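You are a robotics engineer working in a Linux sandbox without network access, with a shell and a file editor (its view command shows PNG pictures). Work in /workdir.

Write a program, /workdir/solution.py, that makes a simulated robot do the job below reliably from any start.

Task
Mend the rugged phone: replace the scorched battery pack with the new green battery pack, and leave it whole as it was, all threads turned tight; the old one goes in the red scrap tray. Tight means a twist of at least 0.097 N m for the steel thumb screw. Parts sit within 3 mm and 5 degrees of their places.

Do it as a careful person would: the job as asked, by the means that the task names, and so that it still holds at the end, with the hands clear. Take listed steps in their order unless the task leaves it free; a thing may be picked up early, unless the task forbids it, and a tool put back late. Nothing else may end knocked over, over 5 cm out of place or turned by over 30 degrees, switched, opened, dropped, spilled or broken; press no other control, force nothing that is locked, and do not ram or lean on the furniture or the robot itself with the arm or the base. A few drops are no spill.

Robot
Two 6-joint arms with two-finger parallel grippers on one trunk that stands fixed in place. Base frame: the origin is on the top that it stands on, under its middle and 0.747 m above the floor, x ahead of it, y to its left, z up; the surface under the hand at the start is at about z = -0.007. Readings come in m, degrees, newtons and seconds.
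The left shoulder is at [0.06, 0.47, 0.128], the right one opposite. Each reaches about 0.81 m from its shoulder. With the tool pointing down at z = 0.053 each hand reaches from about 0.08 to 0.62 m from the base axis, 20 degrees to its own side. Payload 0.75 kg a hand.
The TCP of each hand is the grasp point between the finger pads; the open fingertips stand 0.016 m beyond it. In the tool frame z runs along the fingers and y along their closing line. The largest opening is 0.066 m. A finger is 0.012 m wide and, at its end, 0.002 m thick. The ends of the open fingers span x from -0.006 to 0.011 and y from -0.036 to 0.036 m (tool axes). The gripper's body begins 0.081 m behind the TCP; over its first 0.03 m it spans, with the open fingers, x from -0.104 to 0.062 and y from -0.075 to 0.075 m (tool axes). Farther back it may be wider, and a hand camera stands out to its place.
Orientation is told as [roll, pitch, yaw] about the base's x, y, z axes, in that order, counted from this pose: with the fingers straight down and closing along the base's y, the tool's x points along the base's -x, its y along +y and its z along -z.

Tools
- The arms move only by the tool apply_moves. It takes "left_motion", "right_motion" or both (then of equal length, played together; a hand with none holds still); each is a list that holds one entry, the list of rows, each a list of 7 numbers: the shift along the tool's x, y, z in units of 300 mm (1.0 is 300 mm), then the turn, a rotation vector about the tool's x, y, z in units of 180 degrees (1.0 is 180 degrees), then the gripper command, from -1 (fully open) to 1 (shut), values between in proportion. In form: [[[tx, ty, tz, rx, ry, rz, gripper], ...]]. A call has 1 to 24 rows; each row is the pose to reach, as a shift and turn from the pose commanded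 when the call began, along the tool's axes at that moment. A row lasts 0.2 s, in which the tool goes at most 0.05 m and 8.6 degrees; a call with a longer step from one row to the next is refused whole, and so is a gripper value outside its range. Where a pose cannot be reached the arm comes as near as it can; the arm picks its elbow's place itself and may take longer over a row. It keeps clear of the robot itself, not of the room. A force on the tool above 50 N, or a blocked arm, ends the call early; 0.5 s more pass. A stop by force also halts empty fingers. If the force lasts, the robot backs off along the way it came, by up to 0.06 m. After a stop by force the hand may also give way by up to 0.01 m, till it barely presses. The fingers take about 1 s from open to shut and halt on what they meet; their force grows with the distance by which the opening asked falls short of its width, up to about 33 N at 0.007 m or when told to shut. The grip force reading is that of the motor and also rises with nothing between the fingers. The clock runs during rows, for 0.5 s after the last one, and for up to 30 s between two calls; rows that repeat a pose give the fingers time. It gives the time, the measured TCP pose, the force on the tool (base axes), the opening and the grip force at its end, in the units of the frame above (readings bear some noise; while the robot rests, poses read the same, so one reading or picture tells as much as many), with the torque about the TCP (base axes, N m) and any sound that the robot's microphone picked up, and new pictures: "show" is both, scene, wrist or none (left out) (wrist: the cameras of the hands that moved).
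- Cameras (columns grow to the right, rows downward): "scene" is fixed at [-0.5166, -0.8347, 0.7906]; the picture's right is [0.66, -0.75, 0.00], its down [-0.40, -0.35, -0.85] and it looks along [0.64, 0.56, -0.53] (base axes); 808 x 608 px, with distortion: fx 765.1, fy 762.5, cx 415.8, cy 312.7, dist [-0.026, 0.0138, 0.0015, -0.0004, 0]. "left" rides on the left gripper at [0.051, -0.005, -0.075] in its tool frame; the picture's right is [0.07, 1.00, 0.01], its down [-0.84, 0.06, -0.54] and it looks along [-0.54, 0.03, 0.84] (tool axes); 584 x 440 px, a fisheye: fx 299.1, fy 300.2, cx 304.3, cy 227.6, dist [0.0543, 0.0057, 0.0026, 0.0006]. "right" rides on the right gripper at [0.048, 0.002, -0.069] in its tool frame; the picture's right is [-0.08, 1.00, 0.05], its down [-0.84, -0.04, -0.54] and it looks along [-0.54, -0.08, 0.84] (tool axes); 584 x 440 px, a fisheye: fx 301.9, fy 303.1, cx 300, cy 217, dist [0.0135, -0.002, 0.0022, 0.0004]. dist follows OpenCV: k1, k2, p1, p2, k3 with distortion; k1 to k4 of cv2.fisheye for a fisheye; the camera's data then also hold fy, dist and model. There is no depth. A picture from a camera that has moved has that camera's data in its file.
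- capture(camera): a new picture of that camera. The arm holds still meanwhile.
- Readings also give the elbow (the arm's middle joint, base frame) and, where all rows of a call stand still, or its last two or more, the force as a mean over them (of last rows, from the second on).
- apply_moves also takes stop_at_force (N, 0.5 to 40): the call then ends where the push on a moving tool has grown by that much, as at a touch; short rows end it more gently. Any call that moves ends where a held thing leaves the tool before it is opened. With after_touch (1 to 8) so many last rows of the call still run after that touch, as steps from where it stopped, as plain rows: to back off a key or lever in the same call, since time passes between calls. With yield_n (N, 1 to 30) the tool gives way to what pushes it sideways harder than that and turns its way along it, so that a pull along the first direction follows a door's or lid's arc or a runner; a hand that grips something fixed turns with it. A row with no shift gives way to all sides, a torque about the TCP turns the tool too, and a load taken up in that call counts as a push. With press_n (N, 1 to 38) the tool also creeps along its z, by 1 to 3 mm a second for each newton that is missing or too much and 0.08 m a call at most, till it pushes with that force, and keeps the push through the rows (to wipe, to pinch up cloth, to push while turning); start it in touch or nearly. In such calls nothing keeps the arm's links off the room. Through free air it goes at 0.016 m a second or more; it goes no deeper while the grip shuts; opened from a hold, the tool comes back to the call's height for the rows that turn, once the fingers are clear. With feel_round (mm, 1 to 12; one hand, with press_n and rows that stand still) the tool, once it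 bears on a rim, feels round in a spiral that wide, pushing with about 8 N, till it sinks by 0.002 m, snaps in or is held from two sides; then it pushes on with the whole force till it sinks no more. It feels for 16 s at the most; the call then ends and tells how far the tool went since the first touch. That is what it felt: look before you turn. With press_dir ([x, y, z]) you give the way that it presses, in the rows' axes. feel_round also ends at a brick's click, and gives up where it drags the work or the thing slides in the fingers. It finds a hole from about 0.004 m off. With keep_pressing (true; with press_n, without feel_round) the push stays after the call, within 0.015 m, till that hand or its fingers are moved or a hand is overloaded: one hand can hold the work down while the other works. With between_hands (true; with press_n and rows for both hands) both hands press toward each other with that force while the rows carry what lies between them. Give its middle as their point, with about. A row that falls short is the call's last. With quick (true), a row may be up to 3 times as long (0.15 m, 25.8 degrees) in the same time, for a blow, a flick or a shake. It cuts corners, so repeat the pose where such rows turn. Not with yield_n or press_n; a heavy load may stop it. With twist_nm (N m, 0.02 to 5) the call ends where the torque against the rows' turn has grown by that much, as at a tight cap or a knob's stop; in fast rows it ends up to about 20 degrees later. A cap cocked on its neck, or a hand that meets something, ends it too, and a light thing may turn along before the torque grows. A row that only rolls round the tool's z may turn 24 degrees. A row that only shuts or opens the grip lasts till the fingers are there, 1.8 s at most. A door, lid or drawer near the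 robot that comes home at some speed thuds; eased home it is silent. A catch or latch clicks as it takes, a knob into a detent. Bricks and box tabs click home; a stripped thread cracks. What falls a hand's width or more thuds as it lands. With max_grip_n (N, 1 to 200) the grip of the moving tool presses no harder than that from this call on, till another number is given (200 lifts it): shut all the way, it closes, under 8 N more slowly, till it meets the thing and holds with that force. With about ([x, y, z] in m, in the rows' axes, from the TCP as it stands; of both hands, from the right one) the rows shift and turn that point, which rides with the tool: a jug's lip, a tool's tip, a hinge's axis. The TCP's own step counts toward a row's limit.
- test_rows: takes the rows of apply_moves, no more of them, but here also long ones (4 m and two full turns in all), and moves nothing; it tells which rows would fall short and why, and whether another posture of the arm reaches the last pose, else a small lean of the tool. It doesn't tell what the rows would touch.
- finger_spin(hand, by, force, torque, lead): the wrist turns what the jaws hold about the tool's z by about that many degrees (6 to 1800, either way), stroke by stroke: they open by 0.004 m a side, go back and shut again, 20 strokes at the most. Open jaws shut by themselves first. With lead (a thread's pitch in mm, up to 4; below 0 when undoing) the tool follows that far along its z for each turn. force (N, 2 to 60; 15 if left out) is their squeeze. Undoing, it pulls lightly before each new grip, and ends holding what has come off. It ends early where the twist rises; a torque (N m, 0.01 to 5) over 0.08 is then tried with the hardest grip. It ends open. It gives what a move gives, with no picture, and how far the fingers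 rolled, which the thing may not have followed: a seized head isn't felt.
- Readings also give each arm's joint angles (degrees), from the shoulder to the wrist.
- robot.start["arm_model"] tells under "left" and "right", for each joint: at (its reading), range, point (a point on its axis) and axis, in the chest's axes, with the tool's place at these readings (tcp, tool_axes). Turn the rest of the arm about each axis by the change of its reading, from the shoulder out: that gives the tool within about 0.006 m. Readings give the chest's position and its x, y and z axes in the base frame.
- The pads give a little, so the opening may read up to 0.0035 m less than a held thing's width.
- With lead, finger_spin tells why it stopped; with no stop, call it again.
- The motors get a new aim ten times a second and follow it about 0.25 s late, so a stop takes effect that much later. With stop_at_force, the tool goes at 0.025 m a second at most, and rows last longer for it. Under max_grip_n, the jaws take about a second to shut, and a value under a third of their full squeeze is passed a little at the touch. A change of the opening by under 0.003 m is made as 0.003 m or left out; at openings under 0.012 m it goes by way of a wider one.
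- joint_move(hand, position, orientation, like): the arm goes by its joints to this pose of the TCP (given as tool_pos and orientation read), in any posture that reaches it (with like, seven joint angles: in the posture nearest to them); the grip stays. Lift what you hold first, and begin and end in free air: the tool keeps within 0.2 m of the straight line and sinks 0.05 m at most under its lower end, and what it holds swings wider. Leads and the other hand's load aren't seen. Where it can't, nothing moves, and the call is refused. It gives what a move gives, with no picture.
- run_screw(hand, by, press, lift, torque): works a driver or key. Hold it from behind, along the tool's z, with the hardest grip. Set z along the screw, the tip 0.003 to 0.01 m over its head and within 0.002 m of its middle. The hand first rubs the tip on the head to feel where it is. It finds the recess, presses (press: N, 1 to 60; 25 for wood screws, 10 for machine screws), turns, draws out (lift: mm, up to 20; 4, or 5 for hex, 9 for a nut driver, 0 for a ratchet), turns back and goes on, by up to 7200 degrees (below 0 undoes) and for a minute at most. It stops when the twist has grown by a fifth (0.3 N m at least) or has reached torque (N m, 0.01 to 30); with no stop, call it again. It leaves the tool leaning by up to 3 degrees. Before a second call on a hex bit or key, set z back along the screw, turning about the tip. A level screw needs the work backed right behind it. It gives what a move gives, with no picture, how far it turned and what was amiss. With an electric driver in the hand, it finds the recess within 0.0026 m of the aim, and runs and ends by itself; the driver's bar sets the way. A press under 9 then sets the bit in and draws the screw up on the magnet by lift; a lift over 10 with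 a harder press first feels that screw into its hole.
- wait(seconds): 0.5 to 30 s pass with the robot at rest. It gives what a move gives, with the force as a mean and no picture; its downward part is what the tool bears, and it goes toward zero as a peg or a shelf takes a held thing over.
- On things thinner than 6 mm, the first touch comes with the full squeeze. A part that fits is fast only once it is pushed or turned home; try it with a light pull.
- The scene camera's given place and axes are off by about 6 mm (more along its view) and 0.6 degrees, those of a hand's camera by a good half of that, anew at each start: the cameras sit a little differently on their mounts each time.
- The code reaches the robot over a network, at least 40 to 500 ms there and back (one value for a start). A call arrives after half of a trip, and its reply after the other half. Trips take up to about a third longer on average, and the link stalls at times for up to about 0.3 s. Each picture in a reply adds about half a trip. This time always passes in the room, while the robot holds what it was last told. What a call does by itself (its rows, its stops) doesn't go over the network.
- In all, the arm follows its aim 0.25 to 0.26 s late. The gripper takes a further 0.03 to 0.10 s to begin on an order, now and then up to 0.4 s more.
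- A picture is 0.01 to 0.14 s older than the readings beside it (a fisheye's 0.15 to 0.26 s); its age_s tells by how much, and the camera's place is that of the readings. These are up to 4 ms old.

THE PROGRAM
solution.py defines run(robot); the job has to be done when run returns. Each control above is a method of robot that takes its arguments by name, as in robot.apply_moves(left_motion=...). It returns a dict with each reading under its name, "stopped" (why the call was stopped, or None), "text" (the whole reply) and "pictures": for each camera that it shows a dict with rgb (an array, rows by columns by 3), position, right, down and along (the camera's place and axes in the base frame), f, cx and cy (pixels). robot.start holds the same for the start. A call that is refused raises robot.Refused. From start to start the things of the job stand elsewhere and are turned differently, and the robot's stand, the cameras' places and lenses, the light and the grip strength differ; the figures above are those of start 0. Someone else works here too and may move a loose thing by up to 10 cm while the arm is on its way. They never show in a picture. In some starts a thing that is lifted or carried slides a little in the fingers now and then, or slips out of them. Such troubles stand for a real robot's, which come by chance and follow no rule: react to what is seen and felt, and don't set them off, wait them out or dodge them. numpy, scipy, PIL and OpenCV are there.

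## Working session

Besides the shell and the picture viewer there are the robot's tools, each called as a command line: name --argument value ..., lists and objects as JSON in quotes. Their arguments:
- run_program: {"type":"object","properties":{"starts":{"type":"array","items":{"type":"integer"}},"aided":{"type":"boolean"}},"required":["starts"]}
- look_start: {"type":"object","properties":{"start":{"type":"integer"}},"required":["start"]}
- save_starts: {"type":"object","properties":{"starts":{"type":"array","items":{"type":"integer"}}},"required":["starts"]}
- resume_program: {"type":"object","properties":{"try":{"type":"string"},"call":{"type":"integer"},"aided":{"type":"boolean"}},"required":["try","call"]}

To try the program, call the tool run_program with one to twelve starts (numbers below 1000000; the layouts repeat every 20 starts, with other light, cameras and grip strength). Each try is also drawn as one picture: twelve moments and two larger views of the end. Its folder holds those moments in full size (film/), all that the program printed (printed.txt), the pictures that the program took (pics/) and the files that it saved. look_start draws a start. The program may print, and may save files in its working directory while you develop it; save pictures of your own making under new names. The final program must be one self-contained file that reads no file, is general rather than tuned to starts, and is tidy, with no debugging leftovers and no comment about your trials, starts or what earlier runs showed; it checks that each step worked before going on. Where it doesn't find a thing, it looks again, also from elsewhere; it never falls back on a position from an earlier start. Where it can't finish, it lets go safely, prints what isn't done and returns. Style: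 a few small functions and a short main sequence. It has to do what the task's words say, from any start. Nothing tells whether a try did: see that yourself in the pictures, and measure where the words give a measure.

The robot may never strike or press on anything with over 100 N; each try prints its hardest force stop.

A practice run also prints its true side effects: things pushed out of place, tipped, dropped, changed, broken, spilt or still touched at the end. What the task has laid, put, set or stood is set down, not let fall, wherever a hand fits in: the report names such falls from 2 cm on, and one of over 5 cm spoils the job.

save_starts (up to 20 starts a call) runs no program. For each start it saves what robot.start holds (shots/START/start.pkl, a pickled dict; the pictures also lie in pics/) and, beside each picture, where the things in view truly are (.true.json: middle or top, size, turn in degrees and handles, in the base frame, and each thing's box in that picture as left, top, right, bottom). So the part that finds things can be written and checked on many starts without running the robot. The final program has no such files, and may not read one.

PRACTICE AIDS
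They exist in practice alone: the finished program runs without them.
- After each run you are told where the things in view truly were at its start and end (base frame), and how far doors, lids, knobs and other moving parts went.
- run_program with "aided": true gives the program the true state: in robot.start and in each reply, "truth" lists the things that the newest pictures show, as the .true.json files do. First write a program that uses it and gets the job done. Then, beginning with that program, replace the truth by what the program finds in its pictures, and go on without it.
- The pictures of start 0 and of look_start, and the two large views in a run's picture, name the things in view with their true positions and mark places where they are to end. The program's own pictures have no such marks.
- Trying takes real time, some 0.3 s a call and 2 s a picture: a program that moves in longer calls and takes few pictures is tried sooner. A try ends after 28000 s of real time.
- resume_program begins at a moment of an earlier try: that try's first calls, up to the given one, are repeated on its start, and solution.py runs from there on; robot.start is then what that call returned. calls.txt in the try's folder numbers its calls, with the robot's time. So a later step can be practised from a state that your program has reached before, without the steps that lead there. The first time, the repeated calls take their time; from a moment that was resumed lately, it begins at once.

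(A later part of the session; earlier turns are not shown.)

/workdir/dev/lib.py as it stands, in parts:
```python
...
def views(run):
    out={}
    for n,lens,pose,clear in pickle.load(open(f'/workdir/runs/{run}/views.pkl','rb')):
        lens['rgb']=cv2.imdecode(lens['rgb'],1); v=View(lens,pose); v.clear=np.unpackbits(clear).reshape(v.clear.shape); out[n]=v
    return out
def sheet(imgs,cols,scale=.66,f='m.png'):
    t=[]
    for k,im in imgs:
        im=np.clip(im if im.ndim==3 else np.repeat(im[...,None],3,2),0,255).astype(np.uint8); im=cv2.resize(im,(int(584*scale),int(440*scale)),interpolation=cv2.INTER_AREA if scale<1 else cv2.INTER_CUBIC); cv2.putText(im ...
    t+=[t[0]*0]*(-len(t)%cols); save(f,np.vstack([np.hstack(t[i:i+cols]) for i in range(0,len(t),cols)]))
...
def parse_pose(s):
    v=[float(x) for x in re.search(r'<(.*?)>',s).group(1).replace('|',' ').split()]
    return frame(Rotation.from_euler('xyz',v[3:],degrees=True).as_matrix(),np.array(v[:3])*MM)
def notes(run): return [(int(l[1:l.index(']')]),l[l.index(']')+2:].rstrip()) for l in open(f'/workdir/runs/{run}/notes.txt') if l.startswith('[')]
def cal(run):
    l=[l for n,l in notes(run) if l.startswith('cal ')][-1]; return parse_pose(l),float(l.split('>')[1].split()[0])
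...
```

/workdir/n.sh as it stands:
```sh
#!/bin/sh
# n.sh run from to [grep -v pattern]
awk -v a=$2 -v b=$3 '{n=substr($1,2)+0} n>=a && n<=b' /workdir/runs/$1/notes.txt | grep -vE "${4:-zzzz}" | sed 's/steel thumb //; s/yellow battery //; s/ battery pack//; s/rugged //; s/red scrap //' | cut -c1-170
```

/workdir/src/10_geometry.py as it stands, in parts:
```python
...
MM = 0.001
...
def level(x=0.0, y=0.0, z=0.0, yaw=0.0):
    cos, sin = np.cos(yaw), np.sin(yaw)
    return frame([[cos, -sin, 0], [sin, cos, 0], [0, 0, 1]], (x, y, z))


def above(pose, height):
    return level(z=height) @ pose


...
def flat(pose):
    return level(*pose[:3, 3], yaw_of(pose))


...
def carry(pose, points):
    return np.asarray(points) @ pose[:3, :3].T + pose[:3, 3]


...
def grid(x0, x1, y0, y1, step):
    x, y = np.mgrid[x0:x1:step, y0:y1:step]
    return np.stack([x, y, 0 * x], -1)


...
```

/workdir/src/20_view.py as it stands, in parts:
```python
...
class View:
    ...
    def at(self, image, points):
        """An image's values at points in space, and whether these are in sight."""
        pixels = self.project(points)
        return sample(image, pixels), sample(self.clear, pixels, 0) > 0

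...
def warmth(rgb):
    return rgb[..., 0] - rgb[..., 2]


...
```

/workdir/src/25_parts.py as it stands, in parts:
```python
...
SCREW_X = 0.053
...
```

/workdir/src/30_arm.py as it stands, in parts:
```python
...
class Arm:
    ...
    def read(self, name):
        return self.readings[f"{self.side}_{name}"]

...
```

run_program --starts '[206,209,6,9,200,10,3,16]' --aided true

```text
start 206: the program ran to its end; ended at 2067 s after 1390 calls; force stops 0; side effects: none; picture: runs/038_start206/film.png
truly, at the start (base frame, m): new green battery pack middle [0.101, 0.222, 0.005], turned 63.0 degrees; yellow battery cover middle [0.299, -0.01, 0.027], turned -84.0 degrees; steel thumb screw middle [0.293, 0.046, 0.032], turned 139.0 degrees; steel thumb screw middle [0.305, -0.066, 0.031], turned -5.0 degrees; red scrap tray top [0.294, -0.252, 0.002], turned -71.0 degrees; rugged phone middle [0.298, 0.003, 0.014], turned -84.0 degrees; red scrap tray middle [0.294, -0.252, 0.012], turned -71.0 degrees; leaflet middle [0.521, -0.068, 0.124], turned -77.0 degrees
truly, at the end (base frame, m): new green battery pack middle [0.101, 0.222, 0.005], turned 63.0 degrees; yellow battery cover middle [0.298, -0.01, 0.027], turned -84.0 degrees; steel thumb screw middle [0.292, 0.046, 0.034], turned 72.0 degrees; steel thumb screw middle [0.305, -0.065, 0.034], turned -69.0 degrees; red scrap tray top [0.294, -0.252, 0.002], turned -71.0 degrees; rugged phone middle [0.297, 0.003, 0.014], turned -84.0 degrees; red scrap tray middle [0.294, -0.252, 0.012], turned -71.0 degrees; leaflet middle [0.521, -0.068, 0.124], turned -77.0 degrees

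start 209: the program ran to its end; ended at 805 s after 527 calls; force stops 0; side effects: mend cover is still touched; picture: runs/038_start209/film.png
truly, at the start (base frame, m): new green battery pack middle [0.223, 0.171, 0.003], turned 99.0 degrees; yellow battery cover middle [0.358, 0.06, 0.023], turned -83.0 degrees; steel thumb screw middle [0.353, 0.109, 0.025], turned -83.0 degrees; steel thumb screw middle [0.364, 0.011, 0.027], turned -34.0 degrees; red scrap tray top [0.382, -0.156, 0.001], turned -83.0 degrees; leaflet middle [0.544, 0.212, 0.135], turned -73.0 degrees; rugged phone middle [0.357, 0.071, 0.011], turned -83.0 degrees; red scrap tray middle [0.382, -0.156, 0.011], turned -83.0 degrees; screenless blue phone middle [0.228, 0.594, 0.019], turned -74.0 degrees; new white screen middle [0.322, 0.621, 0.017], turned -74.0 degrees; ribbed parts rest middle [0.278, 0.608, 0.006], turned -74.0 degrees
truly, at the end (base frame, m): new green battery pack middle [0.223, 0.171, 0.003], turned 99.0 degrees; yellow battery cover middle [0.358, 0.061, 0.025], turned -83.0 degrees; steel thumb screw middle [0.353, 0.11, 0.03], turned -113.0 degrees; steel thumb screw middle [0.362, 0.027, 0.04], turned 13.0 degrees; red scrap tray top [0.382, -0.156, 0.001], turned -83.0 degrees; rugged phone middle [0.357, 0.071, 0.011], turned -83.0 degrees; red scrap tray middle [0.382, -0.156, 0.011], turned -83.0 degrees; leaflet middle [0.544, 0.212, 0.135], turned -73.0 degrees

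start 6: the program ran to its end; ended at 2316 s after 1419 calls; force stops 0; side effects: none; picture: runs/038_start6/film.png
truly, at the start (base frame, m): new green battery pack middle [0.101, 0.222, 0.005], turned 63.0 degrees; yellow battery cover middle [0.299, -0.01, 0.027], turned -84.0 degrees; steel thumb screw middle [0.293, 0.046, 0.032], turned 139.0 degrees; steel thumb screw middle [0.305, -0.066, 0.031], turned -5.0 degrees; red scrap tray top [0.294, -0.252, 0.002], turned -71.0 degrees; red scrap tray middle [0.294, -0.252, 0.012], turned -71.0 degrees; leaflet middle [0.521, -0.068, 0.124], turned -77.0 degrees; rugged phone middle [0.298, 0.003, 0.014], turned -84.0 degrees; screenless blue phone middle [0.241, 0.522, 0.022], turned -46.0 degrees
truly, at the end (base frame, m): new green battery pack middle [0.101, 0.222, 0.005], turned 63.0 degrees; yellow battery cover middle [0.298, -0.009, 0.027], turned -84.0 degrees; steel thumb screw middle [0.292, 0.046, 0.034], turned 31.0 degrees; steel thumb screw middle [0.305, -0.065, 0.034], turned -97.0 degrees; red scrap tray top [0.294, -0.252, 0.002], turned -71.0 degrees; rugged phone middle [0.297, 0.003, 0.014], turned -84.0 degrees; red scrap tray middle [0.294, -0.252, 0.012], turned -71.0 degrees; leaflet middle [0.521, -0.068, 0.124], turned -77.0 degrees

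start 9: the program ran to its end; ended at 1863 s after 1161 calls; force stops 0; side effects: mend cover is still touched; picture: runs/038_start9/film.png
truly, at the start (base frame, m): new green battery pack middle [0.223, 0.171, 0.003], turned 99.0 degrees; yellow battery cover middle [0.358, 0.06, 0.023], turned -83.0 degrees; steel thumb screw middle [0.353, 0.109, 0.025], turned -83.0 degrees; steel thumb screw middle [0.364, 0.01, 0.027], turned -34.0 degrees; red scrap tray top [0.382, -0.156, 0.001], turned -83.0 degrees; red scrap tray middle [0.382, -0.156, 0.011], turned -83.0 degrees; rugged phone middle [0.357, 0.071, 0.011], turned -83.0 degrees; leaflet middle [0.544, 0.212, 0.135], turned -73.0 degrees
truly, at the end (base frame, m): new green battery pack middle [0.223, 0.171, 0.003], turned 99.0 degrees; yellow battery cover middle [0.359, 0.06, 0.023], turned -84.0 degrees; steel thumb screw middle [0.352, 0.109, 0.03], turned 139.0 degrees; steel thumb screw middle [0.47, 0.015, 0.005], turned -139.0 degrees; red scrap tray top [0.382, -0.156, 0.001], turned -83.0 degrees; rugged phone middle [0.357, 0.071, 0.011], turned -83.0 degrees; red scrap tray middle [0.382, -0.156, 0.011], turned -83.0 degrees; leaflet middle [0.544, 0.212, 0.135], turned -73.0 degrees

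start 200: the program ran to its end; ended at 688 s after 379 calls; force stops 0; side effects: mend cover is still touched; picture: runs/038_start200/film.png
truly, at the start (base frame, m): new green battery pack middle [0.296, 0.003, -0.001], turned -43.0 degrees; yellow battery cover middle [0.327, -0.174, 0.02], turned -95.0 degrees; steel thumb screw middle [0.331, -0.122, 0.023], turned 157.0 degrees; steel thumb screw middle [0.322, -0.225, 0.024], turned -164.0 degrees; red scrap tray top [0.287, -0.411, -0.003], turned -88.0 degrees; screenless blue phone middle [0.412, 0.459, 0.014], turned -137.0 degrees; ribbed parts rest middle [0.446, 0.423, 0.001], turned -137.0 degrees; leaflet middle [0.485, -0.27, 0.123], turned -98.0 degrees; new white screen middle [0.476, 0.39, 0.011], turned -137.0 degrees; red scrap tray middle [0.287, -0.411, 0.007], turned -88.0 degrees; red press pad middle [0.292, 0.616, -0.002], turned -87.0 degrees; leaflet middle [0.655, 0.663, 0.123], turned -95.0 degrees; rugged phone middle [0.328, -0.162, 0.008], turned -95.0 degrees; black pressure bar middle [0.287, 0.81, -0.002], turned -97.0 degrees
truly, at the end (base frame, m): new green battery pack middle [0.296, 0.003, -0.001], turned -43.0 degrees; yellow battery cover middle [0.328, -0.172, 0.024], turned -95.0 degrees; steel thumb screw middle [0.192, -0.015, 0.001], turned -122.0 degrees; steel thumb screw middle [0.322, -0.223, 0.031], turned 124.0 degrees; red scrap tray top [0.287, -0.411, -0.003], turned -88.0 degrees; rugged phone middle [0.328, -0.163, 0.008], turned -95.0 degrees; leaflet middle [0.485, -0.27, 0.123], turned -98.0 degrees; red scrap tray middle [0.287, -0.411, 0.007], turned -88.0 degrees; screenless blue phone middle [0.412, 0.459, 0.014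], turned -137.0 degrees; ribbed parts rest middle [0.446, 0.423, 0.001], turned -137.0 degrees; new white screen middle [0.476, 0.39, 0.011], turned -137.0 degrees; red press pad middle [0.292, 0.616, -0.002], turned -87.0 degrees

start 10: the program ran to its end; ended at 2115 s after 1412 calls; force stops 0; side effects: none; picture: runs/038_start10/film.png
truly, at the start (base frame, m): new green battery pack middle [0.156, 0.209, -0.003], turned 137.0 degrees; yellow battery cover middle [0.241, -0.019, 0.02], turned -96.0 degrees; steel thumb screw middle [0.248, 0.038, 0.025], turned 132.0 degrees; steel thumb screw middle [0.235, -0.076, 0.023], turned -96.0 degrees; red scrap tray top [0.182, -0.237, -0.005], turned -98.0 degrees; leaflet middle [0.44, 0.006, 0.128], turned -96.0 degrees; rugged phone middle [0.243, -0.006, 0.007], turned -96.0 degrees; red scrap tray middle [0.182, -0.237, 0.005], turned -98.0 degrees
truly, at the end (base frame, m): new green battery pack middle [0.156, 0.209, -0.003], turned 137.0 degrees; yellow battery cover middle [0.242, -0.018, 0.02], turned -97.0 degrees; steel thumb screw middle [0.248, 0.037, 0.028], turned 84.0 degrees; steel thumb screw middle [0.235, -0.076, 0.028], turned -88.0 degrees; red scrap tray top [0.182, -0.237, -0.005], turned -98.0 degrees; rugged phone middle [0.243, -0.006, 0.007], turned -97.0 degrees; leaflet middle [0.44, 0.006, 0.128], turned -96.0 degrees; red scrap tray middle [0.182, -0.237, 0.005], turned -98.0 degrees

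start 3: the program ran to its end; ended at 1652 s after 1126 calls; force stops 0; side effects: mend cover is still touched; picture: runs/038_start3/film.png
truly, at the start (base frame, m): new green battery pack middle [0.368, 0.026, 0.003], turned 19.0 degrees; yellow battery cover middle [0.301, -0.12, 0.024], turned -93.0 degrees; steel thumb screw middle [0.304, -0.068, 0.028], turned -10.0 degrees; steel thumb screw middle [0.299, -0.171, 0.027], turned 38.0 degrees; red scrap tray top [0.254, -0.348, 0.001], turned -100.0 degrees; rugged phone middle [0.302, -0.108, 0.012], turned -93.0 degrees; leaflet middle [0.541, -0.051, 0.139], turned -94.0 degrees; red scrap tray middle [0.254, -0.348, 0.012], turned -100.0 degrees
truly, at the end (base frame, m): new green battery pack middle [0.368, 0.026, 0.003], turned 19.0 degrees; yellow battery cover middle [0.302, -0.119, 0.025], turned -93.0 degrees; steel thumb screw middle [0.304, -0.068, 0.03], turned 53.0 degrees; steel thumb screw middle [0.393, -0.14, 0.01], turned 83.0 degrees; red scrap tray top [0.254, -0.348, 0.001], turned -100.0 degrees; rugged phone middle [0.302, -0.108, 0.012], turned -93.0 degrees; screenless blue phone middle [0.315, 0.48, 0.021], turned -69.0 degrees; red scrap tray middle [0.254, -0.348, 0.012], turned -100.0 degrees; leaflet middle [0.541, -0.051, 0.139], turned -94.0 degrees; ribbed parts rest middle [0.362, 0.498, 0.007], turned -69.0 degrees; new white screen middle [0.403, 0.514, 0.018], turned -69.0 degrees; red press pad middle [0.19, 0.636, 0.002], turned -143.0 degrees

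start 16: the program ran to its end; ended at 2329 s after 1426 calls; force stops 0; side effects: none; picture: runs/038_start16/film.png
truly, at the start (base frame, m): new green battery pack middle [0.227, -0.173, 0.005], turned 105.0 degrees; yellow battery cover middle [0.323, -0.151, 0.026], turned -93.0 degrees; steel thumb screw middle [0.326, -0.1, 0.029], turned -111.0 degrees; steel thumb screw middle [0.32, -0.202, 0.029], turned -118.0 degrees; red scrap tray top [0.28, -0.38, 0.003], turned -113.0 degrees; new white screen middle [0.357, 0.473, 0.018], turned -53.0 degrees; ribbed parts rest middle [0.322, 0.446, 0.008], turned -53.0 degrees; screenless blue phone middle [0.283, 0.417, 0.02], turned -53.0 degrees; red scrap tray middle [0.28, -0.38, 0.014], turned -113.0 degrees; red press pad middle [0.272, 0.641, 0.004], turned -120.0 degrees; leaflet middle [0.623, 0.696, 0.122], turned -93.0 degrees; rugged phone middle [0.324, -0.139, 0.014], turned -93.0 degrees; leaflet middle [0.532, -0.085, 0.122], turned -98.0 degrees
truly, at the end (base frame, m): new green battery pack middle [0.227, -0.173, 0.005], turned 105.0 degrees; yellow battery cover middle [0.324, -0.15, 0.026], turned -94.0 degrees; steel thumb screw middle [0.327, -0.1, 0.033], turned -129.0 degrees; steel thumb screw middle [0.321, -0.202, 0.033], turned -161.0 degrees; red scrap tray top [0.28, -0.38, 0.003], turned -113.0 degrees; rugged phone middle [0.324, -0.139, 0.014], turned -93.0 degrees; screenless blue phone middle [0.283, 0.417, 0.02], turned -53.0 degrees; leaflet middle [0.532, -0.085, 0.122], turned -98.0 degrees; ribbed parts rest middle [0.322, 0.446, 0.008], turned -53.0 degrees; new white screen middle [0.357, 0.473, 0.018], turned -53.0 degrees; red scrap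 tray middle [0.28, -0.38, 0.014], turned -113.0 degrees
```

```bash
cd /workdir; cat > dev/k2.py <<'E'
import glob,sys,re,collections,numpy as np
D=collections.defaultdict(list)
for d in sorted(glob.glob(f'runs/{sys.argv[1]}_*')):
    out=[]
    for l in open(d+'/notes.txt'):
        w=l.split()
        if len(w)<5 or w[1]!='R': continue
        if w[4] in 'RL':
            v=dict(zip(w[5::2],map(float,w[6::2]))); D[w[3]].append(v)
            out.append((w[3] if w[4]=='R' else '')+'%d'%v['dyaw']+('!T%d'%v['tilt'] if v['tilt']>4 else '')+('!A%.0f'%v['after'] if v['after']>2.3 else ''))
        else: out.append('['+' '.join(w[3:])[:60]+']')
    print(d[5:],' '.join(out))
for k,v in D.items():
    y=np.abs([x['dyaw'] for x in v]); print(k,len(v),'>=5:',(y>=5).sum(),'>=15:',(y>=15).sum(),'left',np.percentile([x['left'] for x in v],[5,50,95]),'drift',np.percentile([x['drift'] for x in v],[50,95]),'F',np.percentile([x['F'] for x in v],[50,100]))
E
python dev/k2.py 038
```

```text
038_start10 [F caught 9.078 [0.0, 0.0, 15.8]] F1 12 G0 1 F0 0 G10 0 F7 0 [G caught 6.444 [0.4, 1.0, 8.1]] G0!A3 -7 [F caught 8.531 [0.9, 0.5, 14.5]] F1 0 [G caught 8.536 [-1.0, 0.5, 11.6]] G0 0 [F caught 5.418 [0.7, 0.2, 9.8]] [F caught 6.004 [1.5, 4.4, 4.4]] F3 -7 G0 0 S0 -1 S0 1 [S caught 8.898 [0.3, 0.0, 12.7]] [S caught 8.624 [-0.3, 1.6, 11.9]] S0 -1 S-1 0
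038_start16 [F caught 7.544 [-1.0, -1.4, 14.9]] [F caught 7.425 [-0.2, -0.9, 15.2]] F0 0 G0 0 [F caught 7.497 [-1.0, -0.1, 17.4]] [F caught 7.36 [-0.5, 0.4, 16.1]] F0 0 [G caught 7.444 [-0.9, -0.9, 16.9]] G17 48 [F caught 7.318 [-1.4, -1.6, 17.0]] [F caught 7.013 [-0.4, -1.5, 16.9]] [F caught 6.855 [0.7, 0.2, 17.3]] F0!A3 0!A3 G0!A3 1 [F caught 7.221 [-0.7, -0.8, 17.0]] F-1 2 [G caught 7.346 [0.1, -0.1, 15.6]] G-3 0 [F caught 7.533 [-0.3, -1.5, 15.9]] F-2 1 G7 0 [S caught 7.372 [1.1, 0.7, 14.3]] S0 -1 [S caught 7.566 [-0.3, -1.0, 13.8]] [S caught 7.724 [0.1, -1.1, 15.1]] S0 0 [S caught 7.818 [-0.6, -1.0, 14.2]] S0 0 [S caught 7.601 [1.9, 0.7, 14.5]] [S caught 7.639 [-1.1, -1.2, 15.7]] S0 2
038_start200 F0!A5 -9!T15!A5 [F trouble a screw is not in the cover] G1!A3 0!T90!A176
038_start206 [F caught 8.509 [1.3, -0.7, 12.1]] [F caught 8.424 [0.7, 0.9, 14.8]] F1 0 [G caught 8.335 [1.4, 0.8, 12.3]] [G caught 8.326 [2.4, 2.8, 13.1]] G0 0 F1 0 G0 0 [F caught 8.407 [1.3, 2.5, 11.7]] F0 1 G-4 1 F0 0 G-4 -11 [F caught 6.504 [-0.3, 0.2, 9.1]] F3 0 [G caught 8.322 [-0.4, 2.1, 13.6]] G-1 -5 S0 0 [S caught 8.522 [2.4, 3.7, 11.8]] [S caught 8.745 [2.0, 2.2, 12.5]] S0 -1 S1 0 S3 5
038_start209 [F caught 6.055 [0.7, -0.9, 8.2]] F-1 0 G0 0 F51!T92!A16 -20
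038_start3 [F caught 5.022 [0.0, 0.4, 10.3]] F-5 2 G1!A4 -1 [F caught 6.747 [-0.6, 0.1, 9.9]] F2 0 [G caught 7.88 [-0.5, 0.2, 14.4]] G-26 4 [F caught 7.906 [0.8, -0.5, 17.3]] [F caught 7.823 [-0.4, 0.6, 16.5]] F-3 -5 [G caught 7.911 [-0.5, -0.6, 14.5]] [G caught 7.794 [0.0, -1.8, 15.1]] [G caught 7.809 [0.8, -0.9, 16.2]] G0!A10 0!A9 F-2 -2 G0 0 [F caught 7.706 [0.3, 1.4, 15.5]] F-3 0 [G caught 7.802 [0.7, 0.1, 17.3]] G-5 24 S21!T180!A99 -1
038_start6 [F caught 8.757 [2.0, 2.5, 13.1]] F-11 -1 [G caught 5.599 [-0.1, -0.7, 9.0]] [G caught 5.258 [0.6, 1.0, 11.9]] [G caught 5.282 [1.0, 2.3, 7.0]] G0!T5 -3 [F caught 8.481 [-0.4, -0.4, 11.7]] [F caught 9.005 [1.6, 3.3, 11.3]] [F caught 5.952 [0.7, 3.9, 10.6]] F0 -9 G5 2 [F caught 8.713 [1.6, 3.7, 13.2]] [F caught 8.628 [1.9, 4.6, 14.0]] [F caught 8.649 [2.7, 4.2, 11.5]] F0 0 G0 0 F0 11 [G caught 8.562 [1.6, 2.0, 14.5]] G0 0 F-1 -3 G-1 1 S0 0 S-22 7 S5 0 [S caught 8.59 [3.9, 5.4, 11.0]] S-13 -2
038_start9 F1 -20 [F trouble a screw does not sit in its hole] [G trouble a screw does not sit in its hole] [F caught 5.976 [-1.7, 2.7, 11.0]] F-1 1 [F trouble a screw does not sit in its hole] [G trouble a screw does not sit in its hole] [F trouble a screw does not sit in its hole] [G trouble a screw does not sit in its hole] [F trouble a screw does not sit in its hole] [G caught 7.225 [-1.5, 2.1, 10.0]] [G caught 7.333 [2.4, -3.0, 11.6]] G0!T90!A106 0
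F 60 >=5: 12 >=15: 3 left [0.  1.5 6.9] drift [1.35 2.7 ] F [ 3.75 15.3 ]
G 56 >=5: 11 >=15: 4 left [-0.1  0.6  5.3] drift [1.1 3.1] F [ 4.4 15.2]
S 34 >=5: 6 >=15: 2 left [0.5   1.5   3.605] drift [1.1   2.255] F [2.2 5.4]
```

```bash
cd /workdir && for s in 209 200 3 9; do echo == $s; grep " R " runs/038_start$s/notes.txt | grep -v trouble | tail -5 | cut -c1-110; done; cat > dev/k3.py <<'E'
import glob,sys,numpy as np
V=[]
for d in sorted(glob.glob(f'runs/{sys.argv[1]}_*')):
    for l in open(d+'/notes.txt'):
        w=l.split()
        if len(w)>5 and w[1]=='R' and w[4] in 'RL': V.append(dict(zip(w[5::2],map(float,w[6::2]))))
off=np.array([v['off'] for v in V]); y=np.abs([v['dyaw'] for v in V])
for a,b in ((0,.7),(.7,1.2),(1.2,1.7),(1.7,2.2),(2.2,3),(3,9)):
    m=(off>=a)&(off<b); print(a,b,m.sum(),sorted(y[m].astype(int).tolist())[::-1][:14])
E
python dev/k3.py 038; grep -n "head\|TRUE.*screw\| R " runs/038_start9/notes.txt | sed -n 5,30p | cut -c1-150
```

```text
== 209
[293] R 0 F L off 2.0 after 2.0 dyaw 0 tilt 4 left 4.6 drift 2.6 F 10.5
[426] R 1 G R off 0.5 after 1.4 dyaw 0 tilt 0 left 0.2 drift 1.5 F 5.5
[426] R 1 G L off 0.7 after 0.0 dyaw 0 tilt 0 left 0.2 drift 1.5 F 5.5
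[526] R 2 F R off 1.8 after 16.3 dyaw 51 tilt 92 left 2.7 drift 0.8 F 3.4
[526] R 2 F L off 2.0 after 1.0 dyaw -20 tilt 0 left 2.7 drift 0.8 F 3.4
== 200
[310] R 0 F R off 4.8 after 5.0 dyaw 0 tilt 4 left 4.8 drift 1.9 F 15.3
[310] R 0 F L off 3.9 after 5.1 dyaw -9 tilt 15 left 4.8 drift 1.9 F 15.3
[378] R 1 G R off 3.6 after 3.2 dyaw 1 tilt 4 left 4.4 drift 2.4 F 10.9
[378] R 1 G L off 177.0 after 176.0 dyaw 0 tilt 90 left 4.4 drift 2.4 F 10.9
== 3
[1045] R 9 G caught 7.802 [0.7, 0.1, 17.3]
[1051] R 9 G R off 0.2 after 0.0 dyaw -5 tilt 0 left 0.6 drift 1.5 F 5
[1051] R 9 G L off 0.9 after 0.0 dyaw 24 tilt 0 left 0.6 drift 1.5 F 5
[1125] R 10 S R off 1.2 after 99.0 dyaw 21 tilt 180 left 0.5 drift 3.1 F 2.2
[1125] R 10 S L off 0.8 after 0.0 dyaw -1 tilt 0 left 0.5 drift 3.1 F 2.2
== 9
[574] R 2 F L off 1.4 after 0.0 dyaw 1 tilt 0 left 2.3 drift 0.9 F 1.7
[1147] R 7 G caught 7.225 [-1.5, 2.1, 10.0]
[1153] R 7 G caught 7.333 [2.4, -3.0, 11.6]
[1160] R 7 G R off 106.5 after 106.1 dyaw 0 tilt 90 left 0.1 drift 0.4 F 5.7
[1160] R 7 G L off 2.7 after 0.0 dyaw 0 tilt 0 left 0.1 drift 0.4 F 5.7
0 0.7 32 [13, 11, 9, 7, 7, 5, 3, 2, 2, 2, 2, 1, 1, 1]
0.7 1.2 37 [24, 11, 10, 5, 4, 3, 2, 2, 1, 1, 1, 1, 1, 1]
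1.2 1.7 26 [48, 21, 20, 12, 7, 7, 3, 3, 1, 1, 1, 1, 1, 1]
1.7 2.2 31 [51, 26, 20, 17, 11, 5, 5, 5, 5, 4, 3, 3, 2, 2]
2.2 3 16 [22, 7, 5, 4, 3, 3, 1, 1, 0, 0, 0, 0, 0, 0]
3 9 4 [9, 1, 0, 0]
59:[188]    TRUE left screw rugged phone [(0.357, 0.071, 0.011, -83.0, 0)]
60:[188]    TRUE left screw red scrap tray [(0.382, -0.156, 0.011, -83.0, 0)]
63:[193] head [-1.2  0.  -0. ] 0.7663
86:[298]    TRUE left screw steel thumb screw [(0.352, 0.109, 0.03, 156.0, 0), (0.364, 0.011, 0.03, 138.0, 0)]
100:[319]    TRUE picked steel thumb screw [(0.352, 0.109, 0.038, 159.0, 0), (0.364, 0.01, 0.039, 140.0, 0)]
101:[326] R 0 F R off 0.5 after 0.0 dyaw 1 tilt 0 left 1.4 drift 1.9 F 3.3
102:[326] R 0 F L off 1.6 after 0.0 dyaw -20 tilt 0 left 1.4 drift 1.9 F 3.3
104:[330]    TRUE released steel thumb screw [(0.352, 0.109, 0.03, 139.0, 0), (0.364, 0.011, 0.03, 141.0, 0)]
107:[335] head [-14.8 -30.   -0. ] 0.4973
112:[352]    TRUE left screw yellow battery cover [(0.358, 0.06, 0.023, -83.0, 0)]
113:[352]    TRUE left screw steel thumb screw [(0.353, 0.109, 0.03, 139.0, 0), (0.365, 0.01, 0.03, 142.0, 0)]
116:[356] head [-14.8 -30.   -0. ] 0.4927
122:[379]    TRUE left screw yellow battery cover [(0.359, 0.06, 0.023, -83.0, 0)]
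125:[383] head [-15.6 -30.   -0. ] 0.4627
131:[399]    TRUE left screw steel thumb screw [(0.353, 0.109, 0.03, 139.0, 0), (0.364, 0.01, 0.03, 142.0, 0)]
134:[403] head [-15.6 -30.   -0. ] 0.4791
139:[419]    TRUE left screw steel thumb screw [(0.353, 0.109, 0.03, 139.0, 0), (0.365, 0.01, 0.03, 142.0, 0)]
140:[419] R 0 F trouble a screw does not sit in its hole
159:[450]    TRUE released steel thumb screw [(0.353, 0.108, 0.03, 139.0, 0), (0.365, 0.01, 0.03, 142.0, 0)]
163:[455] head [-16.4 -30.   -0. ] 0.4668
168:[471]    TRUE left screw yellow battery cover [(0.358, 0.059, 0.023, -82.0, 0)]
169:[471]    TRUE left screw steel thumb screw [(0.353, 0.109, 0.03, 142.0, 0), (0.365, 0.01, 0.03, 142.0, 0)]
170:[471]    TRUE left screw rugged phone [(0.357, 0.071, 0.011, -83.0, 0)]
173:[475] head [-16.8 -30.   -0. ] 0.4816
178:[494]    TRUE left screw yellow battery cover [(0.359, 0.059, 0.023, -83.0, 0)]
179:[494]    TRUE left screw steel thumb screw [(0.353, 0.109, 0.03, 142.0, 0), (0.365, 0.01, 0.03, 141.0, 0)]
```

```bash
cd /workdir && cat dev/lib.py; ./n.sh 038_start9 330 336 | cut -c1-150; ./n.sh 038_start200 310 378 'lower|hold' | cut -c1-150 | head -30
```

```text
import glob, pickle, sys
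for f in sorted(glob.glob('/workdir/src/*.py')): exec(open(f).read())
np.set_printoptions(precision=4, suppress=True, linewidth=200)
def _fmt(a):
    if isinstance(a, np.ndarray) and a.shape == (4, 4):
        return '<%.1f %.1f %.1f|%.1f %.1f %.1f>' % (*a[:3, 3] * 1000, *Rotation.from_matrix(a[:3, :3]).as_euler('xyz', degrees=True))
    if isinstance(a, (float, np.floating)): return '%.4g' % a
    return str(a)
def note(*a): print(*map(_fmt,a))
def keep(*a): pass
def save(f,img): cv2.imwrite('/workdir/pics/'+f,np.clip(img[...,::-1] if img.ndim==3 else img,0,255).astype(np.uint8))
def views(run):
    out={}
    for n,lens,pose,clear in pickle.load(open(f'/workdir/runs/{run}/views.pkl','rb')):
        lens['rgb']=cv2.imdecode(lens['rgb'],1); v=View(lens,pose); v.clear=np.unpackbits(clear).reshape(v.clear.shape); out[n]=v
    return out
def sheet(imgs,cols,scale=.66,f='m.png'):
    t=[]
    for k,im in imgs:
        im=np.clip(im if im.ndim==3 else np.repeat(im[...,None],3,2),0,255).astype(np.uint8); im=cv2.resize(im,(int(584*scale),int(440*scale)),interpolation=cv2.INTER_AREA if scale<1 else cv2.INTER_CUBIC); cv2.putText(im,str(k),(3,14),0,.5,(255,0,255),1); t.append(im)
    t+=[t[0]*0]*(-len(t)%cols); save(f,np.vstack([np.hstack(t[i:i+cols]) for i in range(0,len(t),cols)]))
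class _Rb: start=pickle.load(open('/workdir/shots/0/start.pkl','rb')); Refused=KeyError
import re
def parse_pose(s):
    v=[float(x) for x in re.search(r'<(.*?)>',s).group(1).replace('|',' ').split()]
    return frame(Rotation.from_euler('xyz',v[3:],degrees=True).as_matrix(),np.array(v[:3])*MM)
def notes(run): return [(int(l[1:l.index(']')]),l[l.index(']')+2:].rstrip()) for l in open(f'/workdir/runs/{run}/notes.txt') if l.startswith('[')]
def cal(run):
    l=[l for n,l in notes(run) if l.startswith('cal ')][-1]; return parse_pose(l),float(l.split('>')[1].split()[0])
def crop(v,pose,edges,size=(584,440),img=None,margin=15):
    p=v.project(carry(pose,edges[:,:3])); lo,hi=p.min(0)-margin,p.max(0)+margin; k=min(np.array(size)/(hi-lo))
    im=cv2.warpAffine(v.rgb if img is None else np.repeat(img[...,None],3,2),np.array([[k,0,-k*lo[0]],[0,k,-k*lo[1]]]),size,flags=cv2.INTER_CUBIC)
    for q in (p-lo)*k: cv2.circle(im,tuple(int(round(x)) for x in q),1,(255,0,255),-1)
    return im
[330]    TRUE released cover [(0.357, 0.061, 0.023, -83.0, 0)]
[330]    TRUE released screw [(0.352, 0.109, 0.03, 139.0, 0), (0.364, 0.011, 0.03, 141.0, 0)]
[333] see cover <358.6 64.6 26.8|-0.4 0.1 96.6> score 0.4204 share 0.9725
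[335] see cover <358.3 64.7 26.7|-0.2 0.2 96.7> score 0.4391 share 0.9708
[335] head [-14.8 -30.   -0. ] 0.4973
[310] R 0 F R off 4.8 after 5.0 dyaw 0 tilt 4 left 4.8 drift 1.9 F 15.3
[310] R 0 F L off 3.9 after 5.1 dyaw -9 tilt 15 left 4.8 drift 1.9 F 15.3
[314]    TRUE released cover [(0.328, -0.17, 0.024, -96.0, 4)]
[314]    TRUE released screw [(0.332, -0.117, 0.027, 38.0, 16), (0.323, -0.221, 0.031, 69.0, 4)]
[317] see cover <331.1 -173.1 28.9|-0.2 4.4 84.8> score 0.5686 share 0.9852
[319] see cover <330.4 -172.9 28.8|-0.1 4.3 84.8> score 0.5842 share 0.9852
[319] head [-0.8  0.4 -0. ] 0.6491
[336] stroke 1 inf <0.7 1.4 -1.4|-0.1 -0.2 118.1> -0.02 0.015
[340]    TRUE left screw cover [(0.326, -0.17, 0.024, -95.0, 4)]
[340]    TRUE left screw screw [(0.192, -0.015, 0.001, -122.0, 90), (0.321, -0.221, 0.031, 125.0, 4)]
[342] see cover <330.3 -173.4 29.2|-0.3 4.3 85.6> score 0.4421 share 1
[344] see cover <329.9 -173.3 29.6|-0.3 4.3 85.6> score 0.427 share 0.9968
[344] head [11.6 17.6  0. ] 0.2834
[344] R 0 F trouble a screw is not in the cover
[351] see cover <329.7 -173.4 29.1|-0.3 4.4 85.5> score 0.6655 share 1
[353] see cover <329.4 -173.2 29.2|-0.3 4.2 85.6> score 0.6596 share 0.9958
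[362] see cover <329.3 -173.3 29.2|-0.1 4.2 85.6> score 0.6548 share 0.9979
[366] see cover <329.4 -173.2 29.3|-0.1 4.2 85.7> score 0.6597 share 0.9936
[366] grasp <-0.3 -0.0 0.3|0.4 0.5 0.1>
[368] see cover <330.0 -173.3 29.3|-0.2 4.2 85.6> score 0.6488 share 0.9866
[371] see cover <330.1 -173.0 37.5|-0.2 4.1 85.6> score 0.6636 share 0.9621
[371] lift 0.008282 [0.01 1.2 ]
[373]    TRUE picked cover [(0.327, -0.17, 0.037, -95.0, 4)]
[373]    TRUE picked screw [(0.192, -0.015, 0.001, -122.0, 90), (0.322, -0.221, 0.044, 125.0, 4)]
[378] R 1 G R off 3.6 after 3.2 dyaw 1 tilt 4 left 4.4 drift 2.4 F 10.9
[378] R 1 G L off 177.0 after 176.0 dyaw 0 tilt 90 left 4.4 drift 2.4 F 10.9
```

```bash
cd /workdir && cat > /tmp/a.py <<'E'
exec(open('/workdir/dev/lib.py').read())
V=views('038_start9'); N=notes('038_start9'); _,sc=cal('038_start9')
ims=[]
for n in [n for n,l in N if l.startswith('head')][:3]:
    v=V[n]; cov=parse_pose([l for m,l in N if m==n and l.startswith('see cover')][0])
    end=-1 if n!=193 else 1
    hole=flat(cov@level(end*SCREW_X*sc,yaw=np.pi*(end==1)))
    points = grid(-0.03, 0.03, -0.03, 0.03, .4*MM)
    plan,_=v.at(warmth(v.rgb)/(v.rgb[...,0]+15),carry(above(hole,0.011*sc),points))
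    ims+=[(n,v.rgb),(n,255*np.clip(plan/np.percentile(plan,70),0,1)[::-1,::-1])]
sheet(ims,2,.7)
E
python /tmp/a.py; grep -h "\] head" runs/031_*/notes.txt runs/038_start{206,209,6,10,3,16}/notes.txt | awk '{print int($NF*20)/20}' | sort -n | uniq -c
```

```text
      1 0.3
      2 0.35
     12 0.4
     58 0.45
     38 0.5
     38 0.55
     37 0.6
     34 0.65
     26 0.7
     18 0.75
      1 0.8
```

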